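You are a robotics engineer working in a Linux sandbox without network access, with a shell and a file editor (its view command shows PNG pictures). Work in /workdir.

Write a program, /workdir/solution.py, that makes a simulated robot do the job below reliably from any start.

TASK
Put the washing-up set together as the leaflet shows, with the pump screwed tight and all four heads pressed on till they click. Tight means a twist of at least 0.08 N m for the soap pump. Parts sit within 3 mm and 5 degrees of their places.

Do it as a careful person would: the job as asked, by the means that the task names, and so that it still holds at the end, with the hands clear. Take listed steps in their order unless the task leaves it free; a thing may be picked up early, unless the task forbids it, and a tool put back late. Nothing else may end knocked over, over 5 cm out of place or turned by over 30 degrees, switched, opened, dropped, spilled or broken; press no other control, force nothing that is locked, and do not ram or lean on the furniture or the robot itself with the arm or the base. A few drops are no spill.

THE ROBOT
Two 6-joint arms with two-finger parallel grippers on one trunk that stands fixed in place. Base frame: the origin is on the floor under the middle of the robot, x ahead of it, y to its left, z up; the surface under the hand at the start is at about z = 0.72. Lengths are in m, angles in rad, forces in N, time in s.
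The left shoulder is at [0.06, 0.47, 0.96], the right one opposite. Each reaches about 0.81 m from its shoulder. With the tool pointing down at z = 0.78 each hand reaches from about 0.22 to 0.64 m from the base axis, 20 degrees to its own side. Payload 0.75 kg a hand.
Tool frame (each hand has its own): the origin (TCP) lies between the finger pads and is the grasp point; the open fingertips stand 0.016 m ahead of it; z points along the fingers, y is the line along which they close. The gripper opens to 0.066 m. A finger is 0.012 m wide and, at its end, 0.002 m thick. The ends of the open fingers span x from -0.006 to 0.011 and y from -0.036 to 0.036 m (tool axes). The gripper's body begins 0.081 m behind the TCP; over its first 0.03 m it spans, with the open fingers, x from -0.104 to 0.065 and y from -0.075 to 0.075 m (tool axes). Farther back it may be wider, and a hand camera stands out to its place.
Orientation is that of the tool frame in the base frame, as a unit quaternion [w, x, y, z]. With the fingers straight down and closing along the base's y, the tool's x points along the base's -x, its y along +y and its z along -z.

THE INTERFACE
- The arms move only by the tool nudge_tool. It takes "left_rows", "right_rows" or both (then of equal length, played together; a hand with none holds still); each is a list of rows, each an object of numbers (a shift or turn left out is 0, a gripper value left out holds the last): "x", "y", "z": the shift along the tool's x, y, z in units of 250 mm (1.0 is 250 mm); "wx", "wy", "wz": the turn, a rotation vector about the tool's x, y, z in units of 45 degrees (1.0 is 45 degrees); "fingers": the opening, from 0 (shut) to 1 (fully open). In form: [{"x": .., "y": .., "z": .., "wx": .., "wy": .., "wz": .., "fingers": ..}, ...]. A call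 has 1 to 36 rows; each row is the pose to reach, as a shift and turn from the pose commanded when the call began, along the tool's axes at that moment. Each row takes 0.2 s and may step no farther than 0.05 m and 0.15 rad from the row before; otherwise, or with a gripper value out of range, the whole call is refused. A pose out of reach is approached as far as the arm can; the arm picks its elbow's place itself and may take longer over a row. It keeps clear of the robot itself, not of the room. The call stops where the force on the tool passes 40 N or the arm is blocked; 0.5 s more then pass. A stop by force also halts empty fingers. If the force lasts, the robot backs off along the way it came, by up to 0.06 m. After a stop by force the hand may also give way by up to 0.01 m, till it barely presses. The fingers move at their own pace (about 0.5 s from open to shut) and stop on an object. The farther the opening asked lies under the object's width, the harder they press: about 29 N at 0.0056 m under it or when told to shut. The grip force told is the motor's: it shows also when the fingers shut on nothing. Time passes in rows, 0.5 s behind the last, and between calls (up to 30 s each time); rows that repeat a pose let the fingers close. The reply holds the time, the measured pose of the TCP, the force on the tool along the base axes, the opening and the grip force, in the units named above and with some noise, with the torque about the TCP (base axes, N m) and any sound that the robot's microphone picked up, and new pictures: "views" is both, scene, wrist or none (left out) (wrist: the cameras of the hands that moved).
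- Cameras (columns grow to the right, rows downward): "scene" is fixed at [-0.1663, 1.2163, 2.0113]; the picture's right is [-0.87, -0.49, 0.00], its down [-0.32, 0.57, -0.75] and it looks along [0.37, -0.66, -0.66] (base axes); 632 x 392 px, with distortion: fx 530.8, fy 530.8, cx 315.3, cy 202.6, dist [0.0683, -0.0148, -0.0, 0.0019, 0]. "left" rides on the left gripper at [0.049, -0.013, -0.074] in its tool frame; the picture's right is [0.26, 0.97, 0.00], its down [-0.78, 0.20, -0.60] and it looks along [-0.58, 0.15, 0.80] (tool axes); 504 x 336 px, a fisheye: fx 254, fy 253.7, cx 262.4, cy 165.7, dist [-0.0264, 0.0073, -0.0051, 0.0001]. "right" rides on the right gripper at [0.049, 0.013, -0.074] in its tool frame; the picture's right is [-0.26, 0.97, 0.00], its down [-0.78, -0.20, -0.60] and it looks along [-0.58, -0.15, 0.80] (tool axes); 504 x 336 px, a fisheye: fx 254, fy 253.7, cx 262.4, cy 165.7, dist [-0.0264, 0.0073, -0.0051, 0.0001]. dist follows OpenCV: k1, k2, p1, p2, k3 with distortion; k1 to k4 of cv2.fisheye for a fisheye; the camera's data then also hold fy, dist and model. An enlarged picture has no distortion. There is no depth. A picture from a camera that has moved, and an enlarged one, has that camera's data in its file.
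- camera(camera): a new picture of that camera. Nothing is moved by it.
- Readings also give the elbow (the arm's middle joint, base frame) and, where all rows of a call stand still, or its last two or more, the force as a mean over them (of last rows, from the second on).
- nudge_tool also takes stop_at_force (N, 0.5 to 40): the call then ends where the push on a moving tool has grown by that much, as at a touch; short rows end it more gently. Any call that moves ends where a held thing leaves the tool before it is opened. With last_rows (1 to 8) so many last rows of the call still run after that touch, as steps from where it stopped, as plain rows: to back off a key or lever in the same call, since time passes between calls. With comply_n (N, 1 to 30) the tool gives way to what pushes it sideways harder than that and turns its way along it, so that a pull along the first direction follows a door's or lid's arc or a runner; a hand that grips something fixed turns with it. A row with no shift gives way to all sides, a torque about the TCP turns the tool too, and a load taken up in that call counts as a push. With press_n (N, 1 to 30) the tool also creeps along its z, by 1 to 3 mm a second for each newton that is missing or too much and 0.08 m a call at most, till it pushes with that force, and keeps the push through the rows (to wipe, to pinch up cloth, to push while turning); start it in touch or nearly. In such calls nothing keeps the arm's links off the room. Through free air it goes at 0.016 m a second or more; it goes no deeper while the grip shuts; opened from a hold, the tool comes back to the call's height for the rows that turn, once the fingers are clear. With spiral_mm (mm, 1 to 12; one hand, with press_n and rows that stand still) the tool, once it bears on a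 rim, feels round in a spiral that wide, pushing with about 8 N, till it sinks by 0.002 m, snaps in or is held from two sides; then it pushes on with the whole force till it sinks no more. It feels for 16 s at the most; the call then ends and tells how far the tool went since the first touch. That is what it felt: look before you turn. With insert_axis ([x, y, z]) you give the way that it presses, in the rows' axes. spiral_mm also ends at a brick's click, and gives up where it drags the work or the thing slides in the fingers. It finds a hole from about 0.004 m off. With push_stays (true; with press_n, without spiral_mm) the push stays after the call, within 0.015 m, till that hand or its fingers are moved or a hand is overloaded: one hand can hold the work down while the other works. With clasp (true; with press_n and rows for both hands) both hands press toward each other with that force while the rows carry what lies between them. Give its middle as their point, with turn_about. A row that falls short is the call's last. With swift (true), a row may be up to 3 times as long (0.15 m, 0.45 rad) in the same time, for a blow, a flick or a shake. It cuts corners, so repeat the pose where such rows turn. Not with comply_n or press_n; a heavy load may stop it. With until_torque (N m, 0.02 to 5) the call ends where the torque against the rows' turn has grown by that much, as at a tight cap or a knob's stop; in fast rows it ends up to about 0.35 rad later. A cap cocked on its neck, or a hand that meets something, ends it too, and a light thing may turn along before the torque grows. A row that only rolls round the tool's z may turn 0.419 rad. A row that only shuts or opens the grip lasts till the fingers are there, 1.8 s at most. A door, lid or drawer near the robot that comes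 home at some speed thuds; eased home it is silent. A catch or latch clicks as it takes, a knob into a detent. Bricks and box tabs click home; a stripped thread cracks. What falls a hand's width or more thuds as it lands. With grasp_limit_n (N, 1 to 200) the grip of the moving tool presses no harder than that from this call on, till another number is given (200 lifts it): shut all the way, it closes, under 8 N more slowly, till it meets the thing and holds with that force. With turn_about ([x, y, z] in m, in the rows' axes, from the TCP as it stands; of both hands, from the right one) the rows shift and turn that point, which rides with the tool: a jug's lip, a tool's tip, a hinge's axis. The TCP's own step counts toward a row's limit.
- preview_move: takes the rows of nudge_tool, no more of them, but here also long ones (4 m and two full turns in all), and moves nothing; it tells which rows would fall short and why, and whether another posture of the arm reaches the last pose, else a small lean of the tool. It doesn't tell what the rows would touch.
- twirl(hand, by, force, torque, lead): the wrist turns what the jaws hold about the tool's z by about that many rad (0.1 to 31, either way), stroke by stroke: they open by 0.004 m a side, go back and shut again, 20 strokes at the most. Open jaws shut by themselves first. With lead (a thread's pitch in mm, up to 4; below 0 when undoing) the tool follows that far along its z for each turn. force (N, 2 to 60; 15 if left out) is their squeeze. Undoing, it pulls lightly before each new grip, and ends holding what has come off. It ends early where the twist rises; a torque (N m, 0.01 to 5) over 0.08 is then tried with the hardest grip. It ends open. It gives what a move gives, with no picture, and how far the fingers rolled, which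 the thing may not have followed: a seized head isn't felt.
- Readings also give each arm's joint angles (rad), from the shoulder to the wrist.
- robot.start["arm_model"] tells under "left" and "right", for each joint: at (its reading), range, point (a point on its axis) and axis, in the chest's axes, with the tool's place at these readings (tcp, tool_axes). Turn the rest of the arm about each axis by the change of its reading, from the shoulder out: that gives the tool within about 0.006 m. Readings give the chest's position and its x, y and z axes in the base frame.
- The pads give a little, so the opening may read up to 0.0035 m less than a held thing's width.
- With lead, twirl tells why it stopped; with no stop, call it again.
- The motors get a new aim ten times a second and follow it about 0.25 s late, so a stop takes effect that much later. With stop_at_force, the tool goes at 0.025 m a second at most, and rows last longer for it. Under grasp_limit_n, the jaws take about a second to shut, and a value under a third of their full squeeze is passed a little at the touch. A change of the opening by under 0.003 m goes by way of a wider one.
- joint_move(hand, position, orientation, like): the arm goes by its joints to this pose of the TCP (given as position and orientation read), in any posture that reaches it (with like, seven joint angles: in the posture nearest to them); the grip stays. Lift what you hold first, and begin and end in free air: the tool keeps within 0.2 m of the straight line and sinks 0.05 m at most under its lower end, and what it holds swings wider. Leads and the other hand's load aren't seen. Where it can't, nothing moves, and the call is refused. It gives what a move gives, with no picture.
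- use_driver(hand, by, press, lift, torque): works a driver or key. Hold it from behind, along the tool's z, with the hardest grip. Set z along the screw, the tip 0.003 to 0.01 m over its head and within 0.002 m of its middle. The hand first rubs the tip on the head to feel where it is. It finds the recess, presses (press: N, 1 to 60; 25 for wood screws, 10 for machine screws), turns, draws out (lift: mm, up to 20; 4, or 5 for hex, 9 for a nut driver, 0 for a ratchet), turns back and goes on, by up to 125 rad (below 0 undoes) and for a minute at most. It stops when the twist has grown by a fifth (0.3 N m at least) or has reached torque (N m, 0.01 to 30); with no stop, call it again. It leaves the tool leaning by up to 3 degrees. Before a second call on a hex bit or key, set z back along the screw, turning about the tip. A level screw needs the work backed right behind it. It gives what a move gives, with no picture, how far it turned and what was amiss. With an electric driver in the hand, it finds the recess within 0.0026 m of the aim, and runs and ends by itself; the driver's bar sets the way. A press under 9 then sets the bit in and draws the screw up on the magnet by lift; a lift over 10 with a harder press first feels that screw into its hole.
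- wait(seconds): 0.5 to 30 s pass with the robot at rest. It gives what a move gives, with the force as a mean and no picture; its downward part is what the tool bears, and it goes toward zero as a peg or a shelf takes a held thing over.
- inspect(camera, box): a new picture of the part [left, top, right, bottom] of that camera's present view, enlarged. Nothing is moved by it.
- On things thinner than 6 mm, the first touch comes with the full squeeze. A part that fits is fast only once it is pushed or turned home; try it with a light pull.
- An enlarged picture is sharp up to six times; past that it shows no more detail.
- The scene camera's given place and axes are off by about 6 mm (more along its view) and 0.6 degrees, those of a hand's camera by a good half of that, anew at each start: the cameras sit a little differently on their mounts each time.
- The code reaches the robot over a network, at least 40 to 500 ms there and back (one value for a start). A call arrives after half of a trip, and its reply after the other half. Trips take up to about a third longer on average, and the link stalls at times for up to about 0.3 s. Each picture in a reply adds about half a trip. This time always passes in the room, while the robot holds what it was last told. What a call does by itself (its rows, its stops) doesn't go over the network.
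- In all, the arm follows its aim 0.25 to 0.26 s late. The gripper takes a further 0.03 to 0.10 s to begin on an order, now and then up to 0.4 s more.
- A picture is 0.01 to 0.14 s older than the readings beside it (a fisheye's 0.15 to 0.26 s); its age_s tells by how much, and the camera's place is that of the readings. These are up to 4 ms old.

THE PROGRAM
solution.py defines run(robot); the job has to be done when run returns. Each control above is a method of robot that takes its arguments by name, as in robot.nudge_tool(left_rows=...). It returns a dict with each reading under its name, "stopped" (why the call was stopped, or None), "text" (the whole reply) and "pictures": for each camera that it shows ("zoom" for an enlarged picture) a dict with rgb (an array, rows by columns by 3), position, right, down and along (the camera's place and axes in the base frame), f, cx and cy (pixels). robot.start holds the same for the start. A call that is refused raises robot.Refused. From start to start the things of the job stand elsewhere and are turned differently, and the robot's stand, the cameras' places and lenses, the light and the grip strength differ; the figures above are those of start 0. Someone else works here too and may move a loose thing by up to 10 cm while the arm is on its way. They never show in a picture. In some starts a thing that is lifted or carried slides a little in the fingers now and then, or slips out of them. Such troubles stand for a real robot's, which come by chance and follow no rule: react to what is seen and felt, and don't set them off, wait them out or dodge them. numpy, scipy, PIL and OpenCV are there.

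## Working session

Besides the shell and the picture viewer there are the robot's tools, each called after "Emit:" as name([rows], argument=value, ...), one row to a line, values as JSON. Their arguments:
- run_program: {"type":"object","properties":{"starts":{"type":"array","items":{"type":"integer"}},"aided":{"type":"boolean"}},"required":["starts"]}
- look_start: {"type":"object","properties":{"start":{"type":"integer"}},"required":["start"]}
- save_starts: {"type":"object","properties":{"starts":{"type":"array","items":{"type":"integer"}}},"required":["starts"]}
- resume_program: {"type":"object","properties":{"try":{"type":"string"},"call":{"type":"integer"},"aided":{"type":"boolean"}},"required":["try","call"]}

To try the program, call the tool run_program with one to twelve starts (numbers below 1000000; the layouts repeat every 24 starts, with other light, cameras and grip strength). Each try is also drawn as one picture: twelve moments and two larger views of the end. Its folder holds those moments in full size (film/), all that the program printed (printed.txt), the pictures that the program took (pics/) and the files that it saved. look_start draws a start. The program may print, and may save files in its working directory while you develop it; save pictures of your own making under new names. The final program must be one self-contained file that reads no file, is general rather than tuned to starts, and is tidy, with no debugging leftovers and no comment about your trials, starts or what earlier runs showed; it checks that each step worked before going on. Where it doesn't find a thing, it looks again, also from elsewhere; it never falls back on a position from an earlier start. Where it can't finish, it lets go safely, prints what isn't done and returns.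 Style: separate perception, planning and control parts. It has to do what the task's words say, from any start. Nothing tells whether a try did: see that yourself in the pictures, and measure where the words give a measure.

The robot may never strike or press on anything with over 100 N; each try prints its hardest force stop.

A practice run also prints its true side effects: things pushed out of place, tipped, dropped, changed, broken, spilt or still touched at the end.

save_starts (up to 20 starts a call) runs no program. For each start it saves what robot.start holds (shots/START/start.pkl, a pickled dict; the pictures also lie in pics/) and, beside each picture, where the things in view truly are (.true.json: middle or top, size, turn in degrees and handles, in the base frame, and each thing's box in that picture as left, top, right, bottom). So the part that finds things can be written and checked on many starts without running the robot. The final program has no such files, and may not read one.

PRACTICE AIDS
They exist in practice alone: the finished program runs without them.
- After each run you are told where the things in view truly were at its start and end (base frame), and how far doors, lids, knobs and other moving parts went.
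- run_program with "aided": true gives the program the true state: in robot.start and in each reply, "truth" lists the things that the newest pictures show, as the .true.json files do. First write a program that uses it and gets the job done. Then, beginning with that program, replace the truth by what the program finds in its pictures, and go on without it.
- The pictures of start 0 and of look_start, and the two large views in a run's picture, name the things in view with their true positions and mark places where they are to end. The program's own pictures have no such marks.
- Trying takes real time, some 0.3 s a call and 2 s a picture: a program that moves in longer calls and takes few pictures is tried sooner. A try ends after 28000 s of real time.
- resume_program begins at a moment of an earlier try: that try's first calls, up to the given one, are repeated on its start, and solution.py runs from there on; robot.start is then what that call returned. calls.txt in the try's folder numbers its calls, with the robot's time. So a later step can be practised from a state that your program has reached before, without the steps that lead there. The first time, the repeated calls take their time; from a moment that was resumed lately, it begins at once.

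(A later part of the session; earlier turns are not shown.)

View /workdir/tmp/a.png

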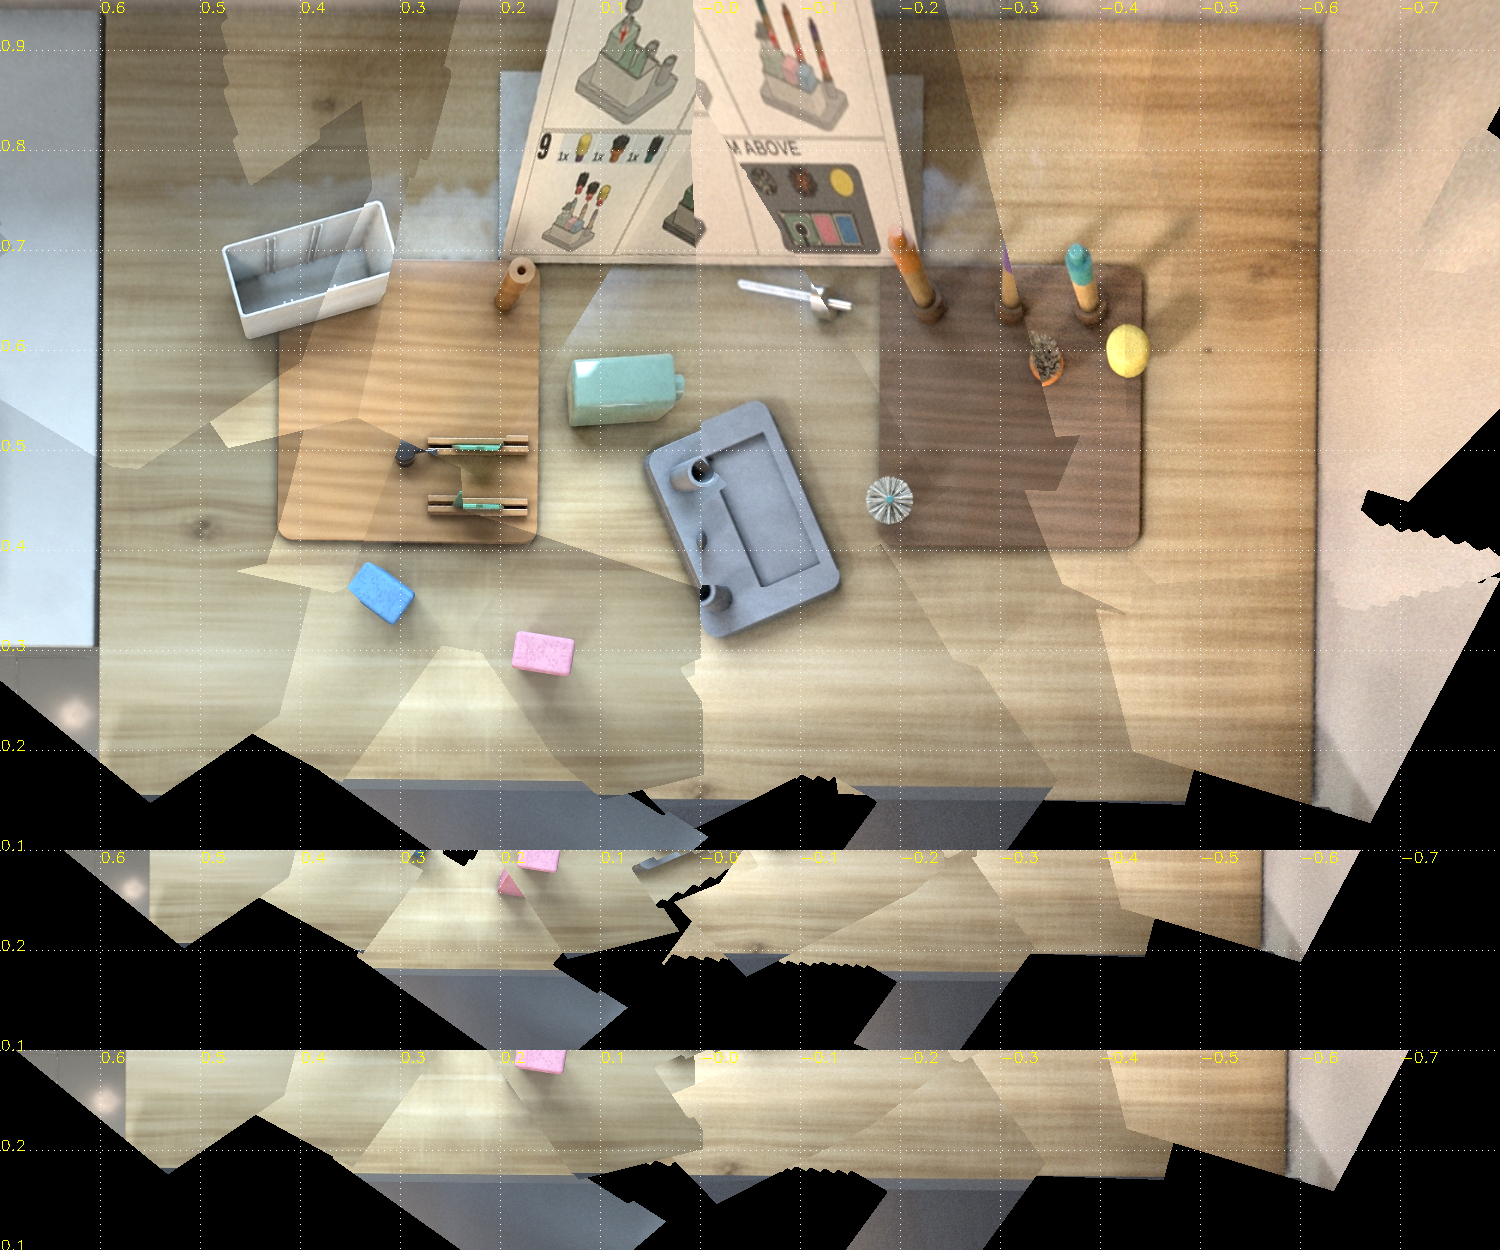

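```bash
cd /workdir && ls && wc -l src/*.py dev/*.py && cat src/a_geometry.py src/b_shape.py
```

```text
build.sh
dev
pics
rep.py
runs
shots
show.py
solution.py
src
start0
tmp
   122 src/a_geometry.py
   126 src/b_shape.py
   123 src/c_parts.py
    77 src/d_arm.py
    97 src/e_belief.py
   219 src/f_vision.py
   136 src/g_world.py
   179 src/i_routes.py
    93 src/k_motion.py
    12 dev/e1.py
    13 dev/e2.py
    20 dev/e3.py
    24 dev/e4.py
    24 dev/e5.py
    14 dev/e6.py
    26 dev/fake.py
    92 dev/fitdim.py
    58 dev/harness.py
    90 dev/lib0.py
    19 dev/m1.py
    47 dev/m2.py
    11 dev/m3.py
    28 dev/m4.py
    18 dev/m5.py
    21 dev/m6.py
    15 dev/m7.py
     9 dev/m8.py
    50 dev/m9.py
    22 dev/n1.py
    23 dev/n2.py
    78 dev/off.py
    15 dev/x0.py
     9 dev/x1.py
    28 dev/x2.py
  1938 total
"""Assemble the washing-up set with two arms.

The file has five parts: geometry, models, perception, planning and control.
Poses are 4 x 4 matrices in the base frame; twists are (shift, rotation vector).
"""
import itertools
from dataclasses import dataclass, field
from functools import cached_property

import cv2
import numpy as np
from scipy.spatial import cKDTree
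from scipy.spatial.transform import Rotation

# ======================================================================================
# Geometry
# ======================================================================================

MM = 0.001
DEG = np.pi / 180
UP = np.array([0.0, 0.0, 1.0])
norm = np.linalg.norm


def unit(v):
    v = np.asarray(v, float)
    return v / np.maximum(norm(v, axis=-1, keepdims=True), 1e-15)


def rot(vector):
    return Rotation.from_rotvec(vector).as_matrix()


def rot_vector(matrix):
    return Rotation.from_matrix(matrix).as_rotvec()


def axis_rot(axis, angle):
    """Rotation about a coordinate axis; an array of angles gives a stack of matrices."""
    angle = np.asarray(angle, float)
    i, j = (axis + 1) % 3, (axis + 2) % 3
    matrix = np.zeros(angle.shape + (3, 3))
    matrix[..., axis, axis] = 1
    matrix[..., i, i] = matrix[..., j, j] = np.cos(angle)
    matrix[..., j, i] = np.sin(angle)
    matrix[..., i, j] = -matrix[..., j, i]
    return matrix


def rot_x(angle):
    return axis_rot(0, angle)


def rot_y(angle):
    return axis_rot(1, angle)


def rot_z(angle):
    return axis_rot(2, angle)


def rot_between(a, b):
    """The least rotation that takes direction a to direction b."""
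    a, b = unit(a), unit(b)
    axis = np.cross(a, b)
    if norm(axis) < 1e-9:
        axis = np.cross(a, np.eye(3)[np.argmin(np.abs(a))])
    return rot(unit(axis) * angle_between(a, b))


def angle_between(a, b):
    return np.arccos(np.clip(np.sum(unit(a) * unit(b), axis=-1), -1, 1))


def wrap(angle, period=2 * np.pi):
    return (angle + period / 2) % period - period / 2


def pose(rotation=np.eye(3), place=(0, 0, 0)):
    rotation, place = np.asarray(rotation, float), np.asarray(place, float)
    matrix = np.zeros(np.broadcast_shapes(rotation.shape[:-2], place.shape[:-1]) + (4, 4))
    matrix[..., :3, :3], matrix[..., :3, 3], matrix[..., 3, 3] = rotation, place, 1
    return matrix


def shift(x=0.0, y=0.0, z=0.0):
    return pose(place=(x, y, z))


def inverse(p):
    back = np.swapaxes(p[..., :3, :3], -1, -2)
    return pose(back, -(back @ p[..., :3, 3:])[..., 0])


def apply(p, points):
    return np.asarray(points) @ p[:3, :3].T + p[:3, 3]


def moved(p, twist):
    """The pose shifted, and turned about its own origin, along the base axes."""
    return pose(rot(twist[3:]) @ p[:3, :3], p[:3, 3] + twist[:3])


def twist_between(a, b):
    return np.r_[b[:3, 3] - a[:3, 3], rot_vector(b[:3, :3] @ a[:3, :3].T)]


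def yaw_of(p):
    return np.arctan2(p[1, 0], p[0, 0])


def skew(v):
    return np.array([[0, -v[2], v[1]], [v[2], 0, -v[0]], [-v[1], v[0], 0]])


def carry_twist(origin, to):
    """Matrix that restates a twist about one point as a twist about another."""
    matrix = np.eye(6)
    matrix[:3, 3:] = -skew(np.asarray(to) - origin)
    return matrix


# ======================================================================================
# Models: the shapes of the parts and of the hands
# ======================================================================================

def ring(z, half_x, half_y=None, radius=None, centre=(0, 0), steps=8):
    """A level rounded rectangle (a circle if only half_x is given); measures in mm."""
    half_y = half_x if half_y is None else half_y
    radius = half_x - 0.002 if radius is None else radius
    points = []
    for quarter, (sx, sy) in enumerate(((1, 1), (-1, 1), (-1, -1), (1, -1))):
        for a in (quarter + np.linspace(0, 1, steps + 1)) * np.pi / 2:
            points.append((centre[0] + sx * (half_x - radius) + radius * np.cos(a),
                           centre[1] + sy * (half_y - radius) + radius * np.sin(a), z))
    return np.array(points) * MM


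def frame(z, x0, x1, y0, y1):
    """A level rectangle; measures in mm."""
    return np.array([(x1, y1, z), (x0, y1, z), (x0, y0, z), (x1, y0, z)]) * MM


def turned(*profile, centre=(0, 0)):
    """Rings of a turned piece from (radius, height) pairs; a word sets the colour."""
    return [p if isinstance(p, str) else ring(p[1], p[0], centre=centre) for p in profile]


def block(colour, x0, x1, y0, y1, z0, z1):
    return [colour, frame(z0, x0, x1, y0, y1), frame(z1, x0, x1, y0, y1)]


class Shape:
    """A surface skinned over rings, with the edges that a camera can see on it.

    Each piece is a list of rings, with colour names between them, closed at both ends.
    """

    CREASE = np.cos(40 * DEG)

    def __init__(self, *pieces, spacing=2 * MM):
        quads, colours, edges = [], [], []
        for piece in pieces:
            self._skin(piece, quads, colours, edges)
        self.quads, self.colours = np.array(quads), np.array(colours)
        cross = np.cross(self.quads[:, 2] - self.quads[:, 0], self.quads[:, 3] - self.quads[:, 1])
        self.normals, self.areas = unit(cross), norm(cross, axis=1) / 2
        self._sample_edges(edges, spacing)
        real = self.areas > 1e-10
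        self.quads, self.colours = self.quads[real], self.colours[real]
        self.normals, self.areas = self.normals[real], self.areas[real]
        self.corners = np.unique(self.quads.reshape(-1, 3).round(6), axis=0)
        self.middle = (self.corners.min(axis=0) + self.corners.max(axis=0)) / 2
        self.radius = norm(self.corners - self.middle, axis=1).max()

    @staticmethod
    def _skin(piece, quads, colours, edges):
        rings, bands = [], []
        for item in piece:
            if isinstance(item, str):
                colour = item
            else:
                rings.append(item)
                bands.append(colour)
        rings = np.array(rings)
        rings = rings[:, norm(rings - np.roll(rings, -1, axis=1), axis=2).max(axis=0) > 1e-5]
        ends = np.broadcast_to(rings[[0, -1]].mean(axis=1, keepdims=True), (2,) + rings.shape[1:])
        rings = np.concatenate([ends[:1], rings, ends[1:]])
        count = rings.shape[1]
        for level, band in enumerate(bands + [colour]):
            low, high = rings[level], rings[level + 1]
            for k in range(count):
                here, after = len(quads), (k + 1) % count
                quads.append((low[k], low[after], high[after], high[k]))
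                colours.append(band)
                edges.append((low[after], high[after], here, here - k + after))
                if level:
                    edges.append((low[k], low[after], here, here - count))

    def _sample_edges(self, edges, spacing):
        start, end, one, other = map(np.array, zip(*edges))
        length = norm(end - start, axis=1)
        bend = np.sum(self.normals[one] * self.normals[other], axis=1)
        marked = (bend < self.CREASE) | (self.colours[one] != self.colours[other])
        keep = np.flatnonzero((length > 5e-5) & (marked | (np.abs(bend) < 0.9999)))
        counts = np.maximum(1, np.round(length[keep] / spacing + 0.01)).astype(int)
        index = np.repeat(keep, counts)
        along = np.concatenate([(np.arange(n) + 0.5) / n for n in counts])[:, None]
        self.edge_points = start[index] * (1 - along) + end[index] * along
        self.edge_steps = (end - start)[index] / np.repeat(counts, counts)[:, None]
        self.edge_normals = np.stack([self.normals[one[index]], self.normals[other[index]]])
        self.edge_colours = np.stack([self.colours[one[index]], self.colours[other[index]]])
        self.edge_marked = marked[index]
        self.edge_sharp = ~np.isin(self.edge_colours, ("bristle", "cut")).any(axis=0)

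    def edges_facing(self, eye):
        """Indices of the edge points on outlines and creases as seen from eye."""
        front = np.sum(self.edge_normals * (eye - self.edge_points), axis=2) > 0
        return np.flatnonzero((front[0] != front[1]) | (self.edge_marked & front[0]))

    def hides(self, eye, points, slack=0.4 * MM):
        """Which of the points lie behind this surface as seen from eye."""
        hidden = np.zeros(len(points), bool)
        rays = points - eye
        near = norm(np.cross(unit(rays), self.middle - eye), axis=1) < self.radius
        if not near.any():
            return hidden
        height = np.sum(self.normals * (eye - self.quads[:, 0]), axis=1)
        front = height > 0
        quads = (self.quads[front] - eye).astype(np.float32)
        rays = rays[near].astype(np.float32)
        inside = rays @ self.normals[front].T.astype(np.float32) < -(height[front] + slack)
        for k in range(4):
            side = np.cross(quads[:, k], quads[:, (k + 1) % 4] - quads[:, k])
            inside &= rays @ side.T <= 0
        hidden[near] = inside.any(axis=1)
        return hidden

    def scatter(self, count):
        """Points spread over the surface, with their normals and colours."""
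        share = (np.arange(count) + 0.5) / count * self.areas.sum()
        index = np.searchsorted(np.cumsum(self.areas), share)
        s, t = ((np.arange(count)[:, None] * [0.7548776662, 0.5698402910]) % 1).T[..., None]
        q = self.quads[index]
        points = (q[:, 0] * (1 - s) + q[:, 1] * s) * (1 - t) + (q[:, 3] * (1 - s) + q[:, 2] * s) * t
        return points, self.normals[index], self.colours[index]
```

```bash
cd /workdir && cat src/c_parts.py src/d_arm.py
```

```text
TABLE = 0.72
BOARD_THICKNESS = 9 * MM
SOCKETS = {"teal": (-65, 45), "orange": (0, 45), "purple": (65, 45)}
SLOTS = (-11, 28)
FURNITURE = (                       # x from, x to, y from, y to, height; from midway between the boards
    (0.19, 1, -0.23, 0.23, 0.3),    # leaflet
    (0.3, 1, -1, 1, 1),             # window
    (-1, 1, -1, -0.63, 1))          # side wall


def rounded_box(colour, half_x, half_y, radius, height, fillet):
    insets = ((0, fillet), (0.3 * fillet, 0.3 * fillet), (fillet, 0))
    insets += tuple((height - z, d) for z, d in reversed(insets))
    return [colour] + [ring(z, half_x - d, half_y - d, radius - d + 0.01, steps=3) for z, d in insets]


def stand_shape():
    slab = ["stone", ring(2.5, 100, 70, 14.3), ring(20, 99.9, 69.9, 14.3),
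            ring(20, 68.85, 30.9, 0.01, (0, -27)), ring(11.9, 68.85, 30.9, 0.01, (0, -27))]
    return Shape(slab, *[turned("stone", (13.45, 20), (13.55, 55.3), (10.8, 55.3), (10.4, 20), centre=at)
                         for at in SOCKETS.values()])


def holder_shape():
    box = ["white"] + [ring(z, 68 - d, 30 - d, 3.5 - d, steps=4)
                       for z, d in ((0, 0), (61.6, 0), (61.6, 2.3), (2.3, 2.3))]
    ribs = [block("white", *sorted((x + a * 2, x + a * 3.6)), *sorted((b * 27.7, b * 25.3)), 2.3, 61)
            for x in SLOTS for a in (-1, 1) for b in (-1, 1)]
    return Shape(box, *ribs)


def divider_shape():
    return Shape(["green"] + [frame(z, -w, w, -1.5, 1.5) for z, w in ((0, 26.5), (60, 26.5), (60, 13), (78, 11))])


def dispenser_shape():
    neck = [ring(z, r, steps=3) for r, z in ((11.5, 88), (11.5, 101), (8, 101), (8, 70))]
    return Shape(rounded_box("mint", 24, 24, 9, 88, 4) + neck)


def pump_shape():
    return Shape(turned("white", (3, 0), (3, 89), "chrome", (12.8, 89), (12.8, 76.5), (15.5, 76.5),
                        (15.5, 92), (14.4, 93.1), (3.4, 93.1), (3.4, 115)))


def pump_head_shape():
    return Shape(turned("black", (10.4, 0), (10.4, 11), (11, 12), (11, 19.2), (10, 20.2)),
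                 block("black", -3.85, 3.85, -32, -10.3, 14, 20.2), spacing=1 * MM)


def handle_shape(colour):
    return Shape(turned("wood", (9, 0), (9, 78), colour, (9, 100), (4.6, 100), (4.6, 110), (3.6, 111)))


def head_shape(colour, *top):
    return Shape(turned(colour, (5.2, 12), (5.2, 1.5), (7, 0), (12, 0), (12, 20), *top))


def board_shape(colour, *fittings):
    return Shape([colour, ring(0, 140, 130, 15), ring(9, 140, 130, 15)], *fittings, spacing=4 * MM)


def pinch(height, width, turn=0.0, x=0.0, y=0.0):
    """A place to pinch a part at: a frame whose y is the closing line, and the width there."""
    return pose(rot_z(turn * DEG), np.array([x, y, height]) * MM), width * MM


@dataclass(eq=False)
class Part:
    """A thing on the table. Its frame has the origin under its foot and z upward."""
    name: str
    shape: Shape
    fold: int                       # it looks the same this often in a turn about z; 0 if round
    rests: tuple = ((0, 0),)        # the (tilt, spin) in degrees that it can lie in
    pinches: list = field(default_factory=list)

    @cached_property
    def cloud(self):
        return self.shape.scatter(int(self.shape.areas.sum() / (1.4 * MM) ** 2))[0]

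    @cached_property
    def spots(self):
        return self.shape.scatter(400)

    def resting(self, rest, yaw, spot, floor=TABLE):
        """The pose in which it lies on the floor with its middle over the spot."""
        rotation = rot_z(yaw) @ rot_x(rest[0] * DEG) @ rot_z(rest[1] * DEG)
        place = np.r_[spot[:2] - (rotation @ self.shape.middle)[:2],
                      floor - (self.shape.corners @ rotation[2]).min()]
        return pose(rotation, place)


def sponge_block(colour):
    return Part(f"{colour} block", Shape(rounded_box(colour, 14.5, 23, 3, 85, 3)), 2, ((0, 0), (90, 90), (90, 0)),
                [pinch(z, w, turn) for z in (72, 60, 48) for w, turn in ((46, 0), (29, 90))])


STAND = Part("stand", stand_shape(), 1, pinches=[pinch(30, 27, turn, y=45) for turn in range(0, 180, 15)])
HOLDER = Part("holder", holder_shape(), 1, ((0, 0),), [pinch(48, 60)])
DIVIDERS = [Part(f"divider {n}", divider_shape(), 2, ((0, 0), (90, 0)), [pinch(65, 3), pinch(68, 24, 90)])
            for n in (1, 2)]
DISPENSER = Part("dispenser", dispenser_shape(), 4, ((0, 0), (90, 0), (180, 0)), [pinch(74, 48), pinch(55, 48)])
PUMP = Part("pump", pump_shape(), 0, ((90, 0), (80, 0)), [pinch(84, 31)])
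PUMP_HEAD = Part("pump head", pump_head_shape(), 1, ((0, 0), (30, 0), (180, 0), (90, 77), (90, -77)), [pinch(9, 21, 90)])
BLOCKS = {colour: sponge_block(colour) for colour in ("blue", "pink")}
HANDLES = {colour: Part(f"{colour} handle", handle_shape(colour), 0, ((0, 0), (90, 0)), [pinch(84, 18), pinch(62, 18)])
           for colour in SOCKETS}
HEADS = {
    "teal": Part("teal head", head_shape("teal", "bristle", (17.6, 23), (17.6, 67), (2.2, 67), "teal", (2.2, 70)),
                 0, ((0, 0), (90, 0), (180, 0)), [pinch(45, 36), pinch(11, 24)]),
    "orange": Part("orange head", head_shape("orange", (20, 25), (20, 31), "bristle", (23, 51)),
                   0, ((0, 0), (180, 0), (78, 0)), [pinch(28, 40), pinch(11, 24)]),
    "purple": Part("purple head", head_shape("purple", "yellow", (14, 20), (19, 24), (19, 58), (17.9, 62), (15, 64.9), (11, 66)),
                   0, ((0, 0), (90, 0), (180, 0)), [pinch(42, 38), pinch(11, 24)]),
}
BEECH = Part("beech board", board_shape(
    "beech", *[block("beech", x + a, x + a + 5, -120, -20, 9, 21) for x in (-110, -50) for a in (-7, 2)]), 1)
WALNUT = Part("walnut board", board_shape(
    "walnut", *[turned("walnut", (14.8, 9), (14.8, 34), (10.6, 34), (10.6, 9), centre=(95, y)) for y in (-80, 0, 80)]), 1)
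LOOSE = [HOLDER, *DIVIDERS, DISPENSER, *BLOCKS.values(), *HANDLES.values(), *HEADS.values(), PUMP_HEAD, PUMP]
THINGS = [STAND, BEECH, WALNUT, *LOOSE]


FULL_OPENING = 66 * MM
PINCH_POINT = np.array([3.0, 0, 12]) * MM      # where the fingertips bear on a part, in the tool frame
FINGER_SECTIONS = (                            # z, x from, x to, inner y, outer y
    (-68, -17, 19, 7, 24), (-54, -22, 24, 6.3, 24.5), (-44, -22, 28, 5.4, 24.5), (-33, -18.5, 19, 4.4, 22.5),
    (-22, -14.75, 15.95, 3.4, 18.1), (16, -1.75, 8.3, 0, 1.35))


def finger_rings(sign, gap=0):
    return [frame(z, x0, x1, *sorted((sign * (inner + gap / 2), sign * (outer + gap / 2))))
            for z, x0, x1, inner, outer in FINGER_SECTIONS]


FINGERS = {sign: Shape(["finger"] + finger_rings(sign)) for sign in (-1, 1)}
OPEN_FINGERTIPS = Shape(*[["cut", rings[-2], "finger", rings[-1]]
                          for rings in (finger_rings(sign, FULL_OPENING / MM) for sign in (-1, 1))], spacing=1 * MM)


class ArmModel:
    """The nominal build of one arm: its joints, its hand and its camera."""

    UPPER_ARM = np.array([0.06, 0.0, 0.3])
    FOREARM = 0.3
    HAND = 0.1997
    LOW = np.array([-2.0, -1.7, 0.38, -2.7, 0.2, -2.95])
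    HIGH = np.array([2.4, 1.2, 3.0, 2.7, 2.15, 2.95])
    PARKED = np.array([0.2, -0.15, 1.6, 0.0, 1.5, 0.0])

    def __init__(self, side, sign, camera_turn):
        self.side, self.sign = side, sign
        self.shoulder = np.array([0.06, -0.47 * sign, 0.96])
        self.mount = pose(rot(camera_turn), np.array([48.6, 12.85 * sign, -74.0]) * MM)
        self.tool, self.camera = f"{side} tool", f"{side} camera"
        self.body = Shape(block("hand", -14, 20, -75, 75, -92, -68), block("hand", -32, 32, -30, 30, -215, -92),
                          block("hand", 20, 66, 13 * sign - 11, 13 * sign + 11, -96, -76),
                          block("hand", -105, -32, -24, 24, -135, -80))

    def steps(self, joints):
        """Each link's pose in the link before it, and the tool's in the last link."""
        q, s = np.moveaxis(np.asarray(joints), -1, 0), self.sign
        return [pose(rot_z(s * q[0])), pose(rot_y(q[1])) @ shift(*self.UPPER_ARM),
                pose(rot_y(q[2])) @ shift(z=self.FOREARM), pose(rot_z(s * q[3])), pose(rot_y(q[4])),
                pose(rot_z(s * q[5])) @ shift(z=self.HAND)]

    def forward(self, joints):
        tool = shift(*self.shoulder)
        for step in self.steps(joints):
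            tool = tool @ step
        return tool

    def solve(self, tool):
        """Joint angles for tool poses; a pose too far away gives a straight elbow."""
        wrist = tool[..., :3, 3] - self.HAND * tool[..., :3, 2] - self.shoulder
        upper, crook = norm(self.UPPER_ARM), np.arctan2(self.UPPER_ARM[0], self.UPPER_ARM[2])
        heading = np.arctan2(wrist[..., 1], wrist[..., 0])
        cosine = (np.sum(wrist ** 2, axis=-1) - upper ** 2 - self.FOREARM ** 2) / (2 * upper * self.FOREARM)
        bend = np.arccos(np.clip(cosine, -1, 1))
        lean = (np.arctan2(norm(wrist[..., :2], axis=-1), wrist[..., 2])
                - np.arctan2(self.FOREARM * np.sin(bend), upper + self.FOREARM * np.cos(bend)))
        m = np.swapaxes(rot_z(heading) @ rot_y(lean + bend), -1, -2) @ tool[..., :3, :3]
        return np.stack([self.sign * heading, lean - crook, bend + crook,
                         self.sign * np.arctan2(m[..., 1, 2], m[..., 0, 2]), np.arccos(np.clip(m[..., 2, 2], -1, 1)),
                         self.sign * np.arctan2(m[..., 2, 1], -m[..., 2, 0])], axis=-1)

    def ease(self, tool):
        """How far the nearest joint stays from its limit; negative out of reach."""
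        joints = self.solve(tool)
        return np.minimum(joints - self.LOW, self.HIGH - joints).min(axis=-1)

    def hand_shapes(self, tool, opening):
        return [(FINGERS[s], tool @ shift(y=s * opening / 2)) for s in (-1, 1)] + [(self.body, tool)]


ARMS = {"left": ArmModel("left", -1, (-0.544, -0.419, 1.264)),
        "right": ArmModel("right", 1, (-0.4476, -0.5824, 1.759))}
OTHER = {"left": "right", "right": "left"}
```

```bash
cd /workdir && cat src/e_belief.py src/f_vision.py
```

```text
# ======================================================================================
# Perception: what is where, and how sure that is
# ======================================================================================

def spread(millimetres, degrees):
    """Covariance of a twist from its deviations (one for all axes or one for each)."""
    return np.diag(np.r_[np.ones(3) * millimetres * MM, np.ones(3) * degrees * DEG] ** 2)


def both(rotation):
    return np.kron(np.eye(2), rotation)


@dataclass
class Node:
    parent: str
    local: np.ndarray       # the estimated pose in the parent
    onward: np.ndarray      # a known pose that follows it, such as a joint's turn
    span: slice


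class Belief:
    """A Kalman filter over a tree of poses: links, cameras and things."""

    def __init__(self):
        self.nodes = {}
        self.covariance = np.zeros((0, 0))

    def place(self, name, parent, local, covariance):
        """Add a pose, or start it afresh."""
        size = len(self.covariance)
        span = self.nodes[name].span if name in self.nodes else slice(size, size + 6)
        if span.start == size:
            self.covariance = np.pad(self.covariance, (0, 6))
        self.nodes[name] = Node(parent, local, np.eye(4), span)
        self.covariance[span], self.covariance[:, span] = 0, 0
        self.covariance[span, span] = covariance

    def pose(self, name):
        if name is None:
            return np.eye(4)
        node = self.nodes[name]
        return self.pose(node.parent) @ node.local @ node.onward

    def _jacobian(self, name, about):
        jacobian = np.zeros((6, len(self.covariance)))
        while name is not None:
            node = self.nodes[name]
            above = self.pose(node.parent)
            jacobian[:, node.span] = carry_twist(apply(above, node.local[:3, 3]), about) @ both(above[:3, :3])
            name = node.parent
        return jacobian

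    def _relative(self, name, other):
        about = self.pose(name)[:3, 3]
        return self._jacobian(name, about) - self._jacobian(other, about)

    def doubt(self, name, other):
        """Covariance of one pose as seen from another, along the base axes."""
        jacobian = self._relative(name, other)
        return jacobian @ self.covariance @ jacobian.T

    def measure(self, name, other, twist, information):
        """Take in that, seen from the other, a pose lies off its estimate by the twist."""
        jacobian = self._relative(name, other)
        shared = self.covariance @ jacobian.T
        gain = shared @ np.linalg.solve(np.eye(6) + information @ jacobian @ shared, information)
        self.covariance -= gain @ shared.T
        self.covariance = (self.covariance + self.covariance.T) / 2
        change = gain @ twist
        for node in self.nodes.values():
            node.local = moved(node.local, change[node.span])

    def attach(self, name, parent):
        """From now on the pose rides with another parent."""
        node, above = self.nodes[name], self.pose(parent)
        change = np.eye(len(self.covariance))
        change[node.span] = both(above[:3, :3].T) @ self._relative(name, parent)
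        node.local, node.parent = inverse(above) @ self.pose(name), parent
        self.covariance = change @ self.covariance @ change.T

    def loosen(self, name, covariance, about=None):
        """The pose may have moved by so much, along the axes of a frame and about its origin."""
        node, origin = self.nodes[name], self.pose(name)[:3, 3]
        about = shift(*origin) if about is None else about
        into = both(self.pose(node.parent)[:3, :3].T) @ carry_twist(about[:3, 3], origin) @ both(about[:3, :3])
        self.covariance[node.span, node.span] += into @ covariance @ into.T

    def fade(self, name, kept, covariance):
        """Keep only a share of what is known about a small error that changes with posture."""
        node = self.nodes[name]
        node.local = moved(np.eye(4), kept * twist_between(np.eye(4), node.local))
        self.covariance[node.span] *= kept
        self.covariance[:, node.span] *= kept
        self.covariance[node.span, node.span] += (1 - kept ** 2) * covariance


def camera_pose(picture):
    axes = np.array([picture["right"], picture["down"], picture["along"]]).T
    return pose(Rotation.from_matrix(axes).as_matrix(), picture["position"])


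def blur(image, sigma):
    return cv2.GaussianBlur(image, (0, 0), sigma)


def sample(image, pixels):
    """The image's values at an array of pixel places; zero outside it."""
    flat = pixels.reshape(-1, pixels.shape[-2], 2).astype(np.float32)
    values = cv2.remap(image, flat, None, cv2.INTER_LINEAR)
    return values.reshape(pixels.shape[:-1] + image.shape[2:])


class View:
    """One enlarged picture, free of distortion, and where it was taken from."""

    CONTRAST = 0.025
    OPPONENTS = np.array([[1 / 3, 1 / 3, 1 / 3], [1.2, -1.2, 0], [0.5, 0.5, -1]], np.float32)

    def __init__(self, picture, at, hands):
        self.rgb, self.focal = np.asarray(picture["rgb"]), picture["f"]
        self.centre = np.array([picture["cx"], picture["cy"]])
        self.size = np.array(self.rgb.shape[1::-1])
        self.pose, self.hands = at, hands
        self._fields = {}

    @property
    def eye(self):
        return self.pose[:3, 3]

    def project(self, points):
        """Pixel places and depths of points in the base frame."""
        local = (points - self.eye) @ self.pose[:3, :3]
        depth = np.maximum(local[..., 2:], 1e-4)
        return local[..., :2] / depth * self.focal + self.centre, depth

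    def ray(self, pixels):
        slope = (np.asarray(pixels) - self.centre) / self.focal
        return unit(slope @ self.pose[:3, :2].T + self.pose[:3, 2])

    def frames(self, points):
        pixels = self.project(points)[0]
        return np.all((pixels > 3) & (pixels < self.size - 4), axis=-1)

    def shows(self, points, blockers):
        """Which points lie in the picture with neither a hand nor a blocker before them."""
        seen = self.frames(points)
        seen[seen] = in_sight(self.eye, points[seen], self.hands + blockers)
        return seen

    @cached_property
    def edges(self):
        """Colour gradients in double-angle form, and their energy, relative to the brightness."""
        image = blur(self.rgb.astype(np.float32), 0.9)
        light = blur(image.mean(axis=2), 6) + 0.25 * image.mean() + 1
        channels = cv2.transform(image, self.OPPONENTS)
        gx, gy = (cv2.Sobel(channels, -1, *order, scale=1 / 8) for order in ((1, 0), (0, 1)))
        xx, yy, xy = (np.einsum("ijk,ijk->ij", a, b) / light ** 2 for a, b in ((gx, gx), (gy, gy), (gx, gy)))
        return np.dstack([xx - yy, 2 * xy, xx + yy]).astype(np.float32)

    def edge_field(self, width):
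        """Edge directions smeared over so many pixels; a lone edge peaks near one."""
        if width not in self._fields:
            directions = self.edges[..., :2] / (self.edges[..., 2:] + self.CONTRAST ** 2)
            self._fields[width] = blur(directions, width) * np.float32(np.hypot(1, width / 1.5))
        return self._fields[width]


def in_sight(eye, points, blockers):
    seen = np.ones(len(points), bool)
    for shape, at in blockers:
        back = inverse(at)
        seen[seen] = ~shape.hides(apply(back, eye), apply(back, points[seen]))
    return seen


def doubled(normals):
    return np.stack([normals[:, 0] ** 2 - normals[:, 1] ** 2, 2 * normals[:, 0] * normals[:, 1]], axis=1)


class Outline:
    """The edges of a shape that one view shows when the shape is at about a given pose."""

    def __init__(self, view, shape, at, blockers):
        self.view = view
        index = shape.edges_facing(apply(inverse(at), view.eye))
        index = index[shape.edge_sharp[index]]
        self.index = index[view.shows(apply(at, shape.edge_points[index]), [(shape, at)] + blockers)]
        self.points, self.steps = shape.edge_points[self.index], shape.edge_steps[self.index]
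        self.put(at)

    def put(self, at):
        """Project the edges at this pose, and work out how their pixels move with it."""
        view, points = self.view, apply(at, self.points)
        self.pixels, depth = view.project(points)
        along = view.project(points + self.steps @ at[:3, :3].T)[0] - self.pixels
        self.lengths, self.normals = norm(along, axis=1), unit(along)[:, ::-1] * [1, -1]
        slide = (view.focal * view.pose[:3, :2].T
                 - (self.pixels - view.centre)[..., None] * view.pose[:3, 2]) / depth[..., None]
        self.flow = np.concatenate([slide, np.cross((points - at[:3, 3])[:, None], slide)], axis=2)
        self.scale = view.focal / np.median(depth) if len(depth) else 1.0

    def score(self, twists, width, count=120):
        """How well the smeared edges of the picture agree after each of many small twists."""
        share = (np.arange(count) + 0.5) / count * self.lengths.sum()
        some = np.searchsorted(np.cumsum(self.lengths), share)
        pixels = self.pixels[some] + (twists @ self.flow[some].reshape(-1, 6).T).reshape(len(twists), -1, 2)
        found = sample(self.view.edge_field(width), pixels)
        return np.clip(np.einsum("ijk,jk->ij", found, doubled(self.normals[some])), -0.2, 1).mean(axis=1)

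    def match(self, reach):
        """For each edge point the way along its normal to an edge of the picture, and a weight."""
        reach = int(max(reach, 0.8 * MM * self.scale))
        offsets = np.arange(-reach - 1, reach + 2.0)
        found = sample(self.view.edges, self.pixels[:, None] + self.normals[:, None] * offsets[:, None])
        strength = np.sqrt(np.maximum(np.einsum("ijk,ik->ij", found[..., :2], doubled(self.normals)), 0))
        before, here, after = strength[:, :-2], strength[:, 1:-1], strength[:, 2:]
        peak = (here > before) & (here >= after)
        way = offsets[1:-1] + np.where(peak, (before - after) / np.minimum(2 * (before - 2 * here + after), -1e-9), 0)
        weight = peak * here ** 2 / (here ** 2 + View.CONTRAST ** 2) * np.exp(-2 * (way / reach) ** 2)
        best = np.arange(len(way)), weight.argmax(axis=1)
        return way[best], weight[best]


@dataclass
class Fit:
    pose: np.ndarray
    quality: float = 0.0                # the share of the expected edges that the pictures show
    twist: np.ndarray = None            # from the guess to where the pictures alone put it
    information: np.ndarray = None
    surprise: float = 0.0               # squared distance from the guess, in deviations


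class Matcher:
    """Fits a shape to one or more views, starting from a guess with a covariance."""

    INDEPENDENT = 14        # an outline counts as no more than this many measurements

    def __init__(self, views, shape, guess, covariance, blockers=()):
        self.views, self.shape, self.blockers = views, shape, list(blockers)
        self.guess, self.covariance = guess, covariance + spread(0.02, 0.01)
        self.stiffness = np.linalg.inv(self.covariance)
        self.random = np.random.default_rng(0)

    def outlines(self, at):
        found = (Outline(view, self.shape, at, self.blockers) for view in self.views)
        return [outline for outline in found if outline.lengths.sum() > 25]

    def fit(self):
        outlines = self.outlines(self.guess)
        if not outlines:
            return Fit(self.guess)
        fits = [self.refine(moved(self.guess, twist)) for twist in self._search(outlines)]
        return max(fits, key=lambda fit: fit.quality - 0.003 * fit.surprise)

    def _draw(self, covariance, count):
        return self.random.standard_normal((count, 6)) @ np.linalg.cholesky(covariance).T

    def _search(self, outlines):
        """A few distinct promising twists, from a swarm that narrows as the edges sharpen."""
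        flow = np.concatenate([outline.flow for outline in outlines]).reshape(-1, 6)
        metric = flow.T @ flow / len(flow)
        unsure = np.sqrt(np.trace(metric @ self.covariance))
        swarm = np.vstack([np.zeros(6), self._draw(2 * self.covariance, 800)])
        for width in [w for w in (12, 6, 6, 3) if w < unsure / 1.5] + [3, 1.5, 1.5]:
            score = np.mean([outline.score(swarm, width) for outline in outlines], axis=0)
            score -= 0.003 * np.sum(swarm @ self.stiffness * swarm, axis=1)
            leaders = self._distinct(swarm[np.argsort(-score)[:200]], metric, width, 12)
            step = np.linalg.inv(3 * self.stiffness + metric / (0.6 * width) ** 2)
            swarm = np.repeat(leaders, 50, axis=0)
            swarm = np.vstack([leaders, swarm + self._draw(step, len(swarm))])
        return self._distinct(np.vstack([leaders[:1], np.zeros(6), leaders]), metric, 3, 3)

    @staticmethod
    def _distinct(twists, metric, apart, count):
        chosen = []
        while len(twists) and len(chosen) < count:
            chosen.append(twists[0])
            away = twists - twists[0]
            twists = twists[np.sum(away @ metric * away, axis=1) > apart ** 2]
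        return np.array(chosen)

    def refine(self, at):
        for reaches in ((7, 5, 5), (4, 3, 3)):
            outlines = self.outlines(at)
            if not outlines:
                return Fit(self.guess)
            for reach in reaches:
                information, pull, quality = self._equations(outlines, at, reach)
                away = twist_between(self.guess, at)
                at = moved(at, np.linalg.solve(information + self.stiffness, pull - self.stiffness @ away))
        twist = away + np.linalg.solve(information + 1e-4 * self.stiffness, pull)
        away = twist_between(self.guess, at)
        return Fit(at, quality, twist, self._tempered(information, at), away @ self.stiffness @ away)

    def _equations(self, outlines, at, reach):
        information, pull, found, expected = np.zeros((6, 6)), np.zeros(6), 0.0, 0.0
        for outline in outlines:
            outline.put(at)
            way, weight = outline.match(reach)
            weight, length = weight * outline.lengths, outline.lengths.sum()
            found, expected = found + weight.sum(), expected + length
            variance = 0.4 ** 2 + (0.15 * MM * outline.scale) ** 2
            weight *= min(1 / 20, self.INDEPENDENT / length) / variance
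            rows = np.einsum("ij,ijk->ik", outline.normals, outline.flow)
            information += rows.T @ (rows * weight[:, None])
            pull += rows.T @ (weight * way)
        return information, pull, found / expected

    def _tempered(self, information, at):
        """Apparent size tells little about distance, as the model's size is a little off."""
        sight = apply(at, self.shape.middle) - self.views[0].eye
        along = np.r_[sight * 0.3 * MM / self.shape.radius, np.zeros(3)]
        return np.linalg.solve(np.eye(6) + information @ np.outer(along, along), information)
```

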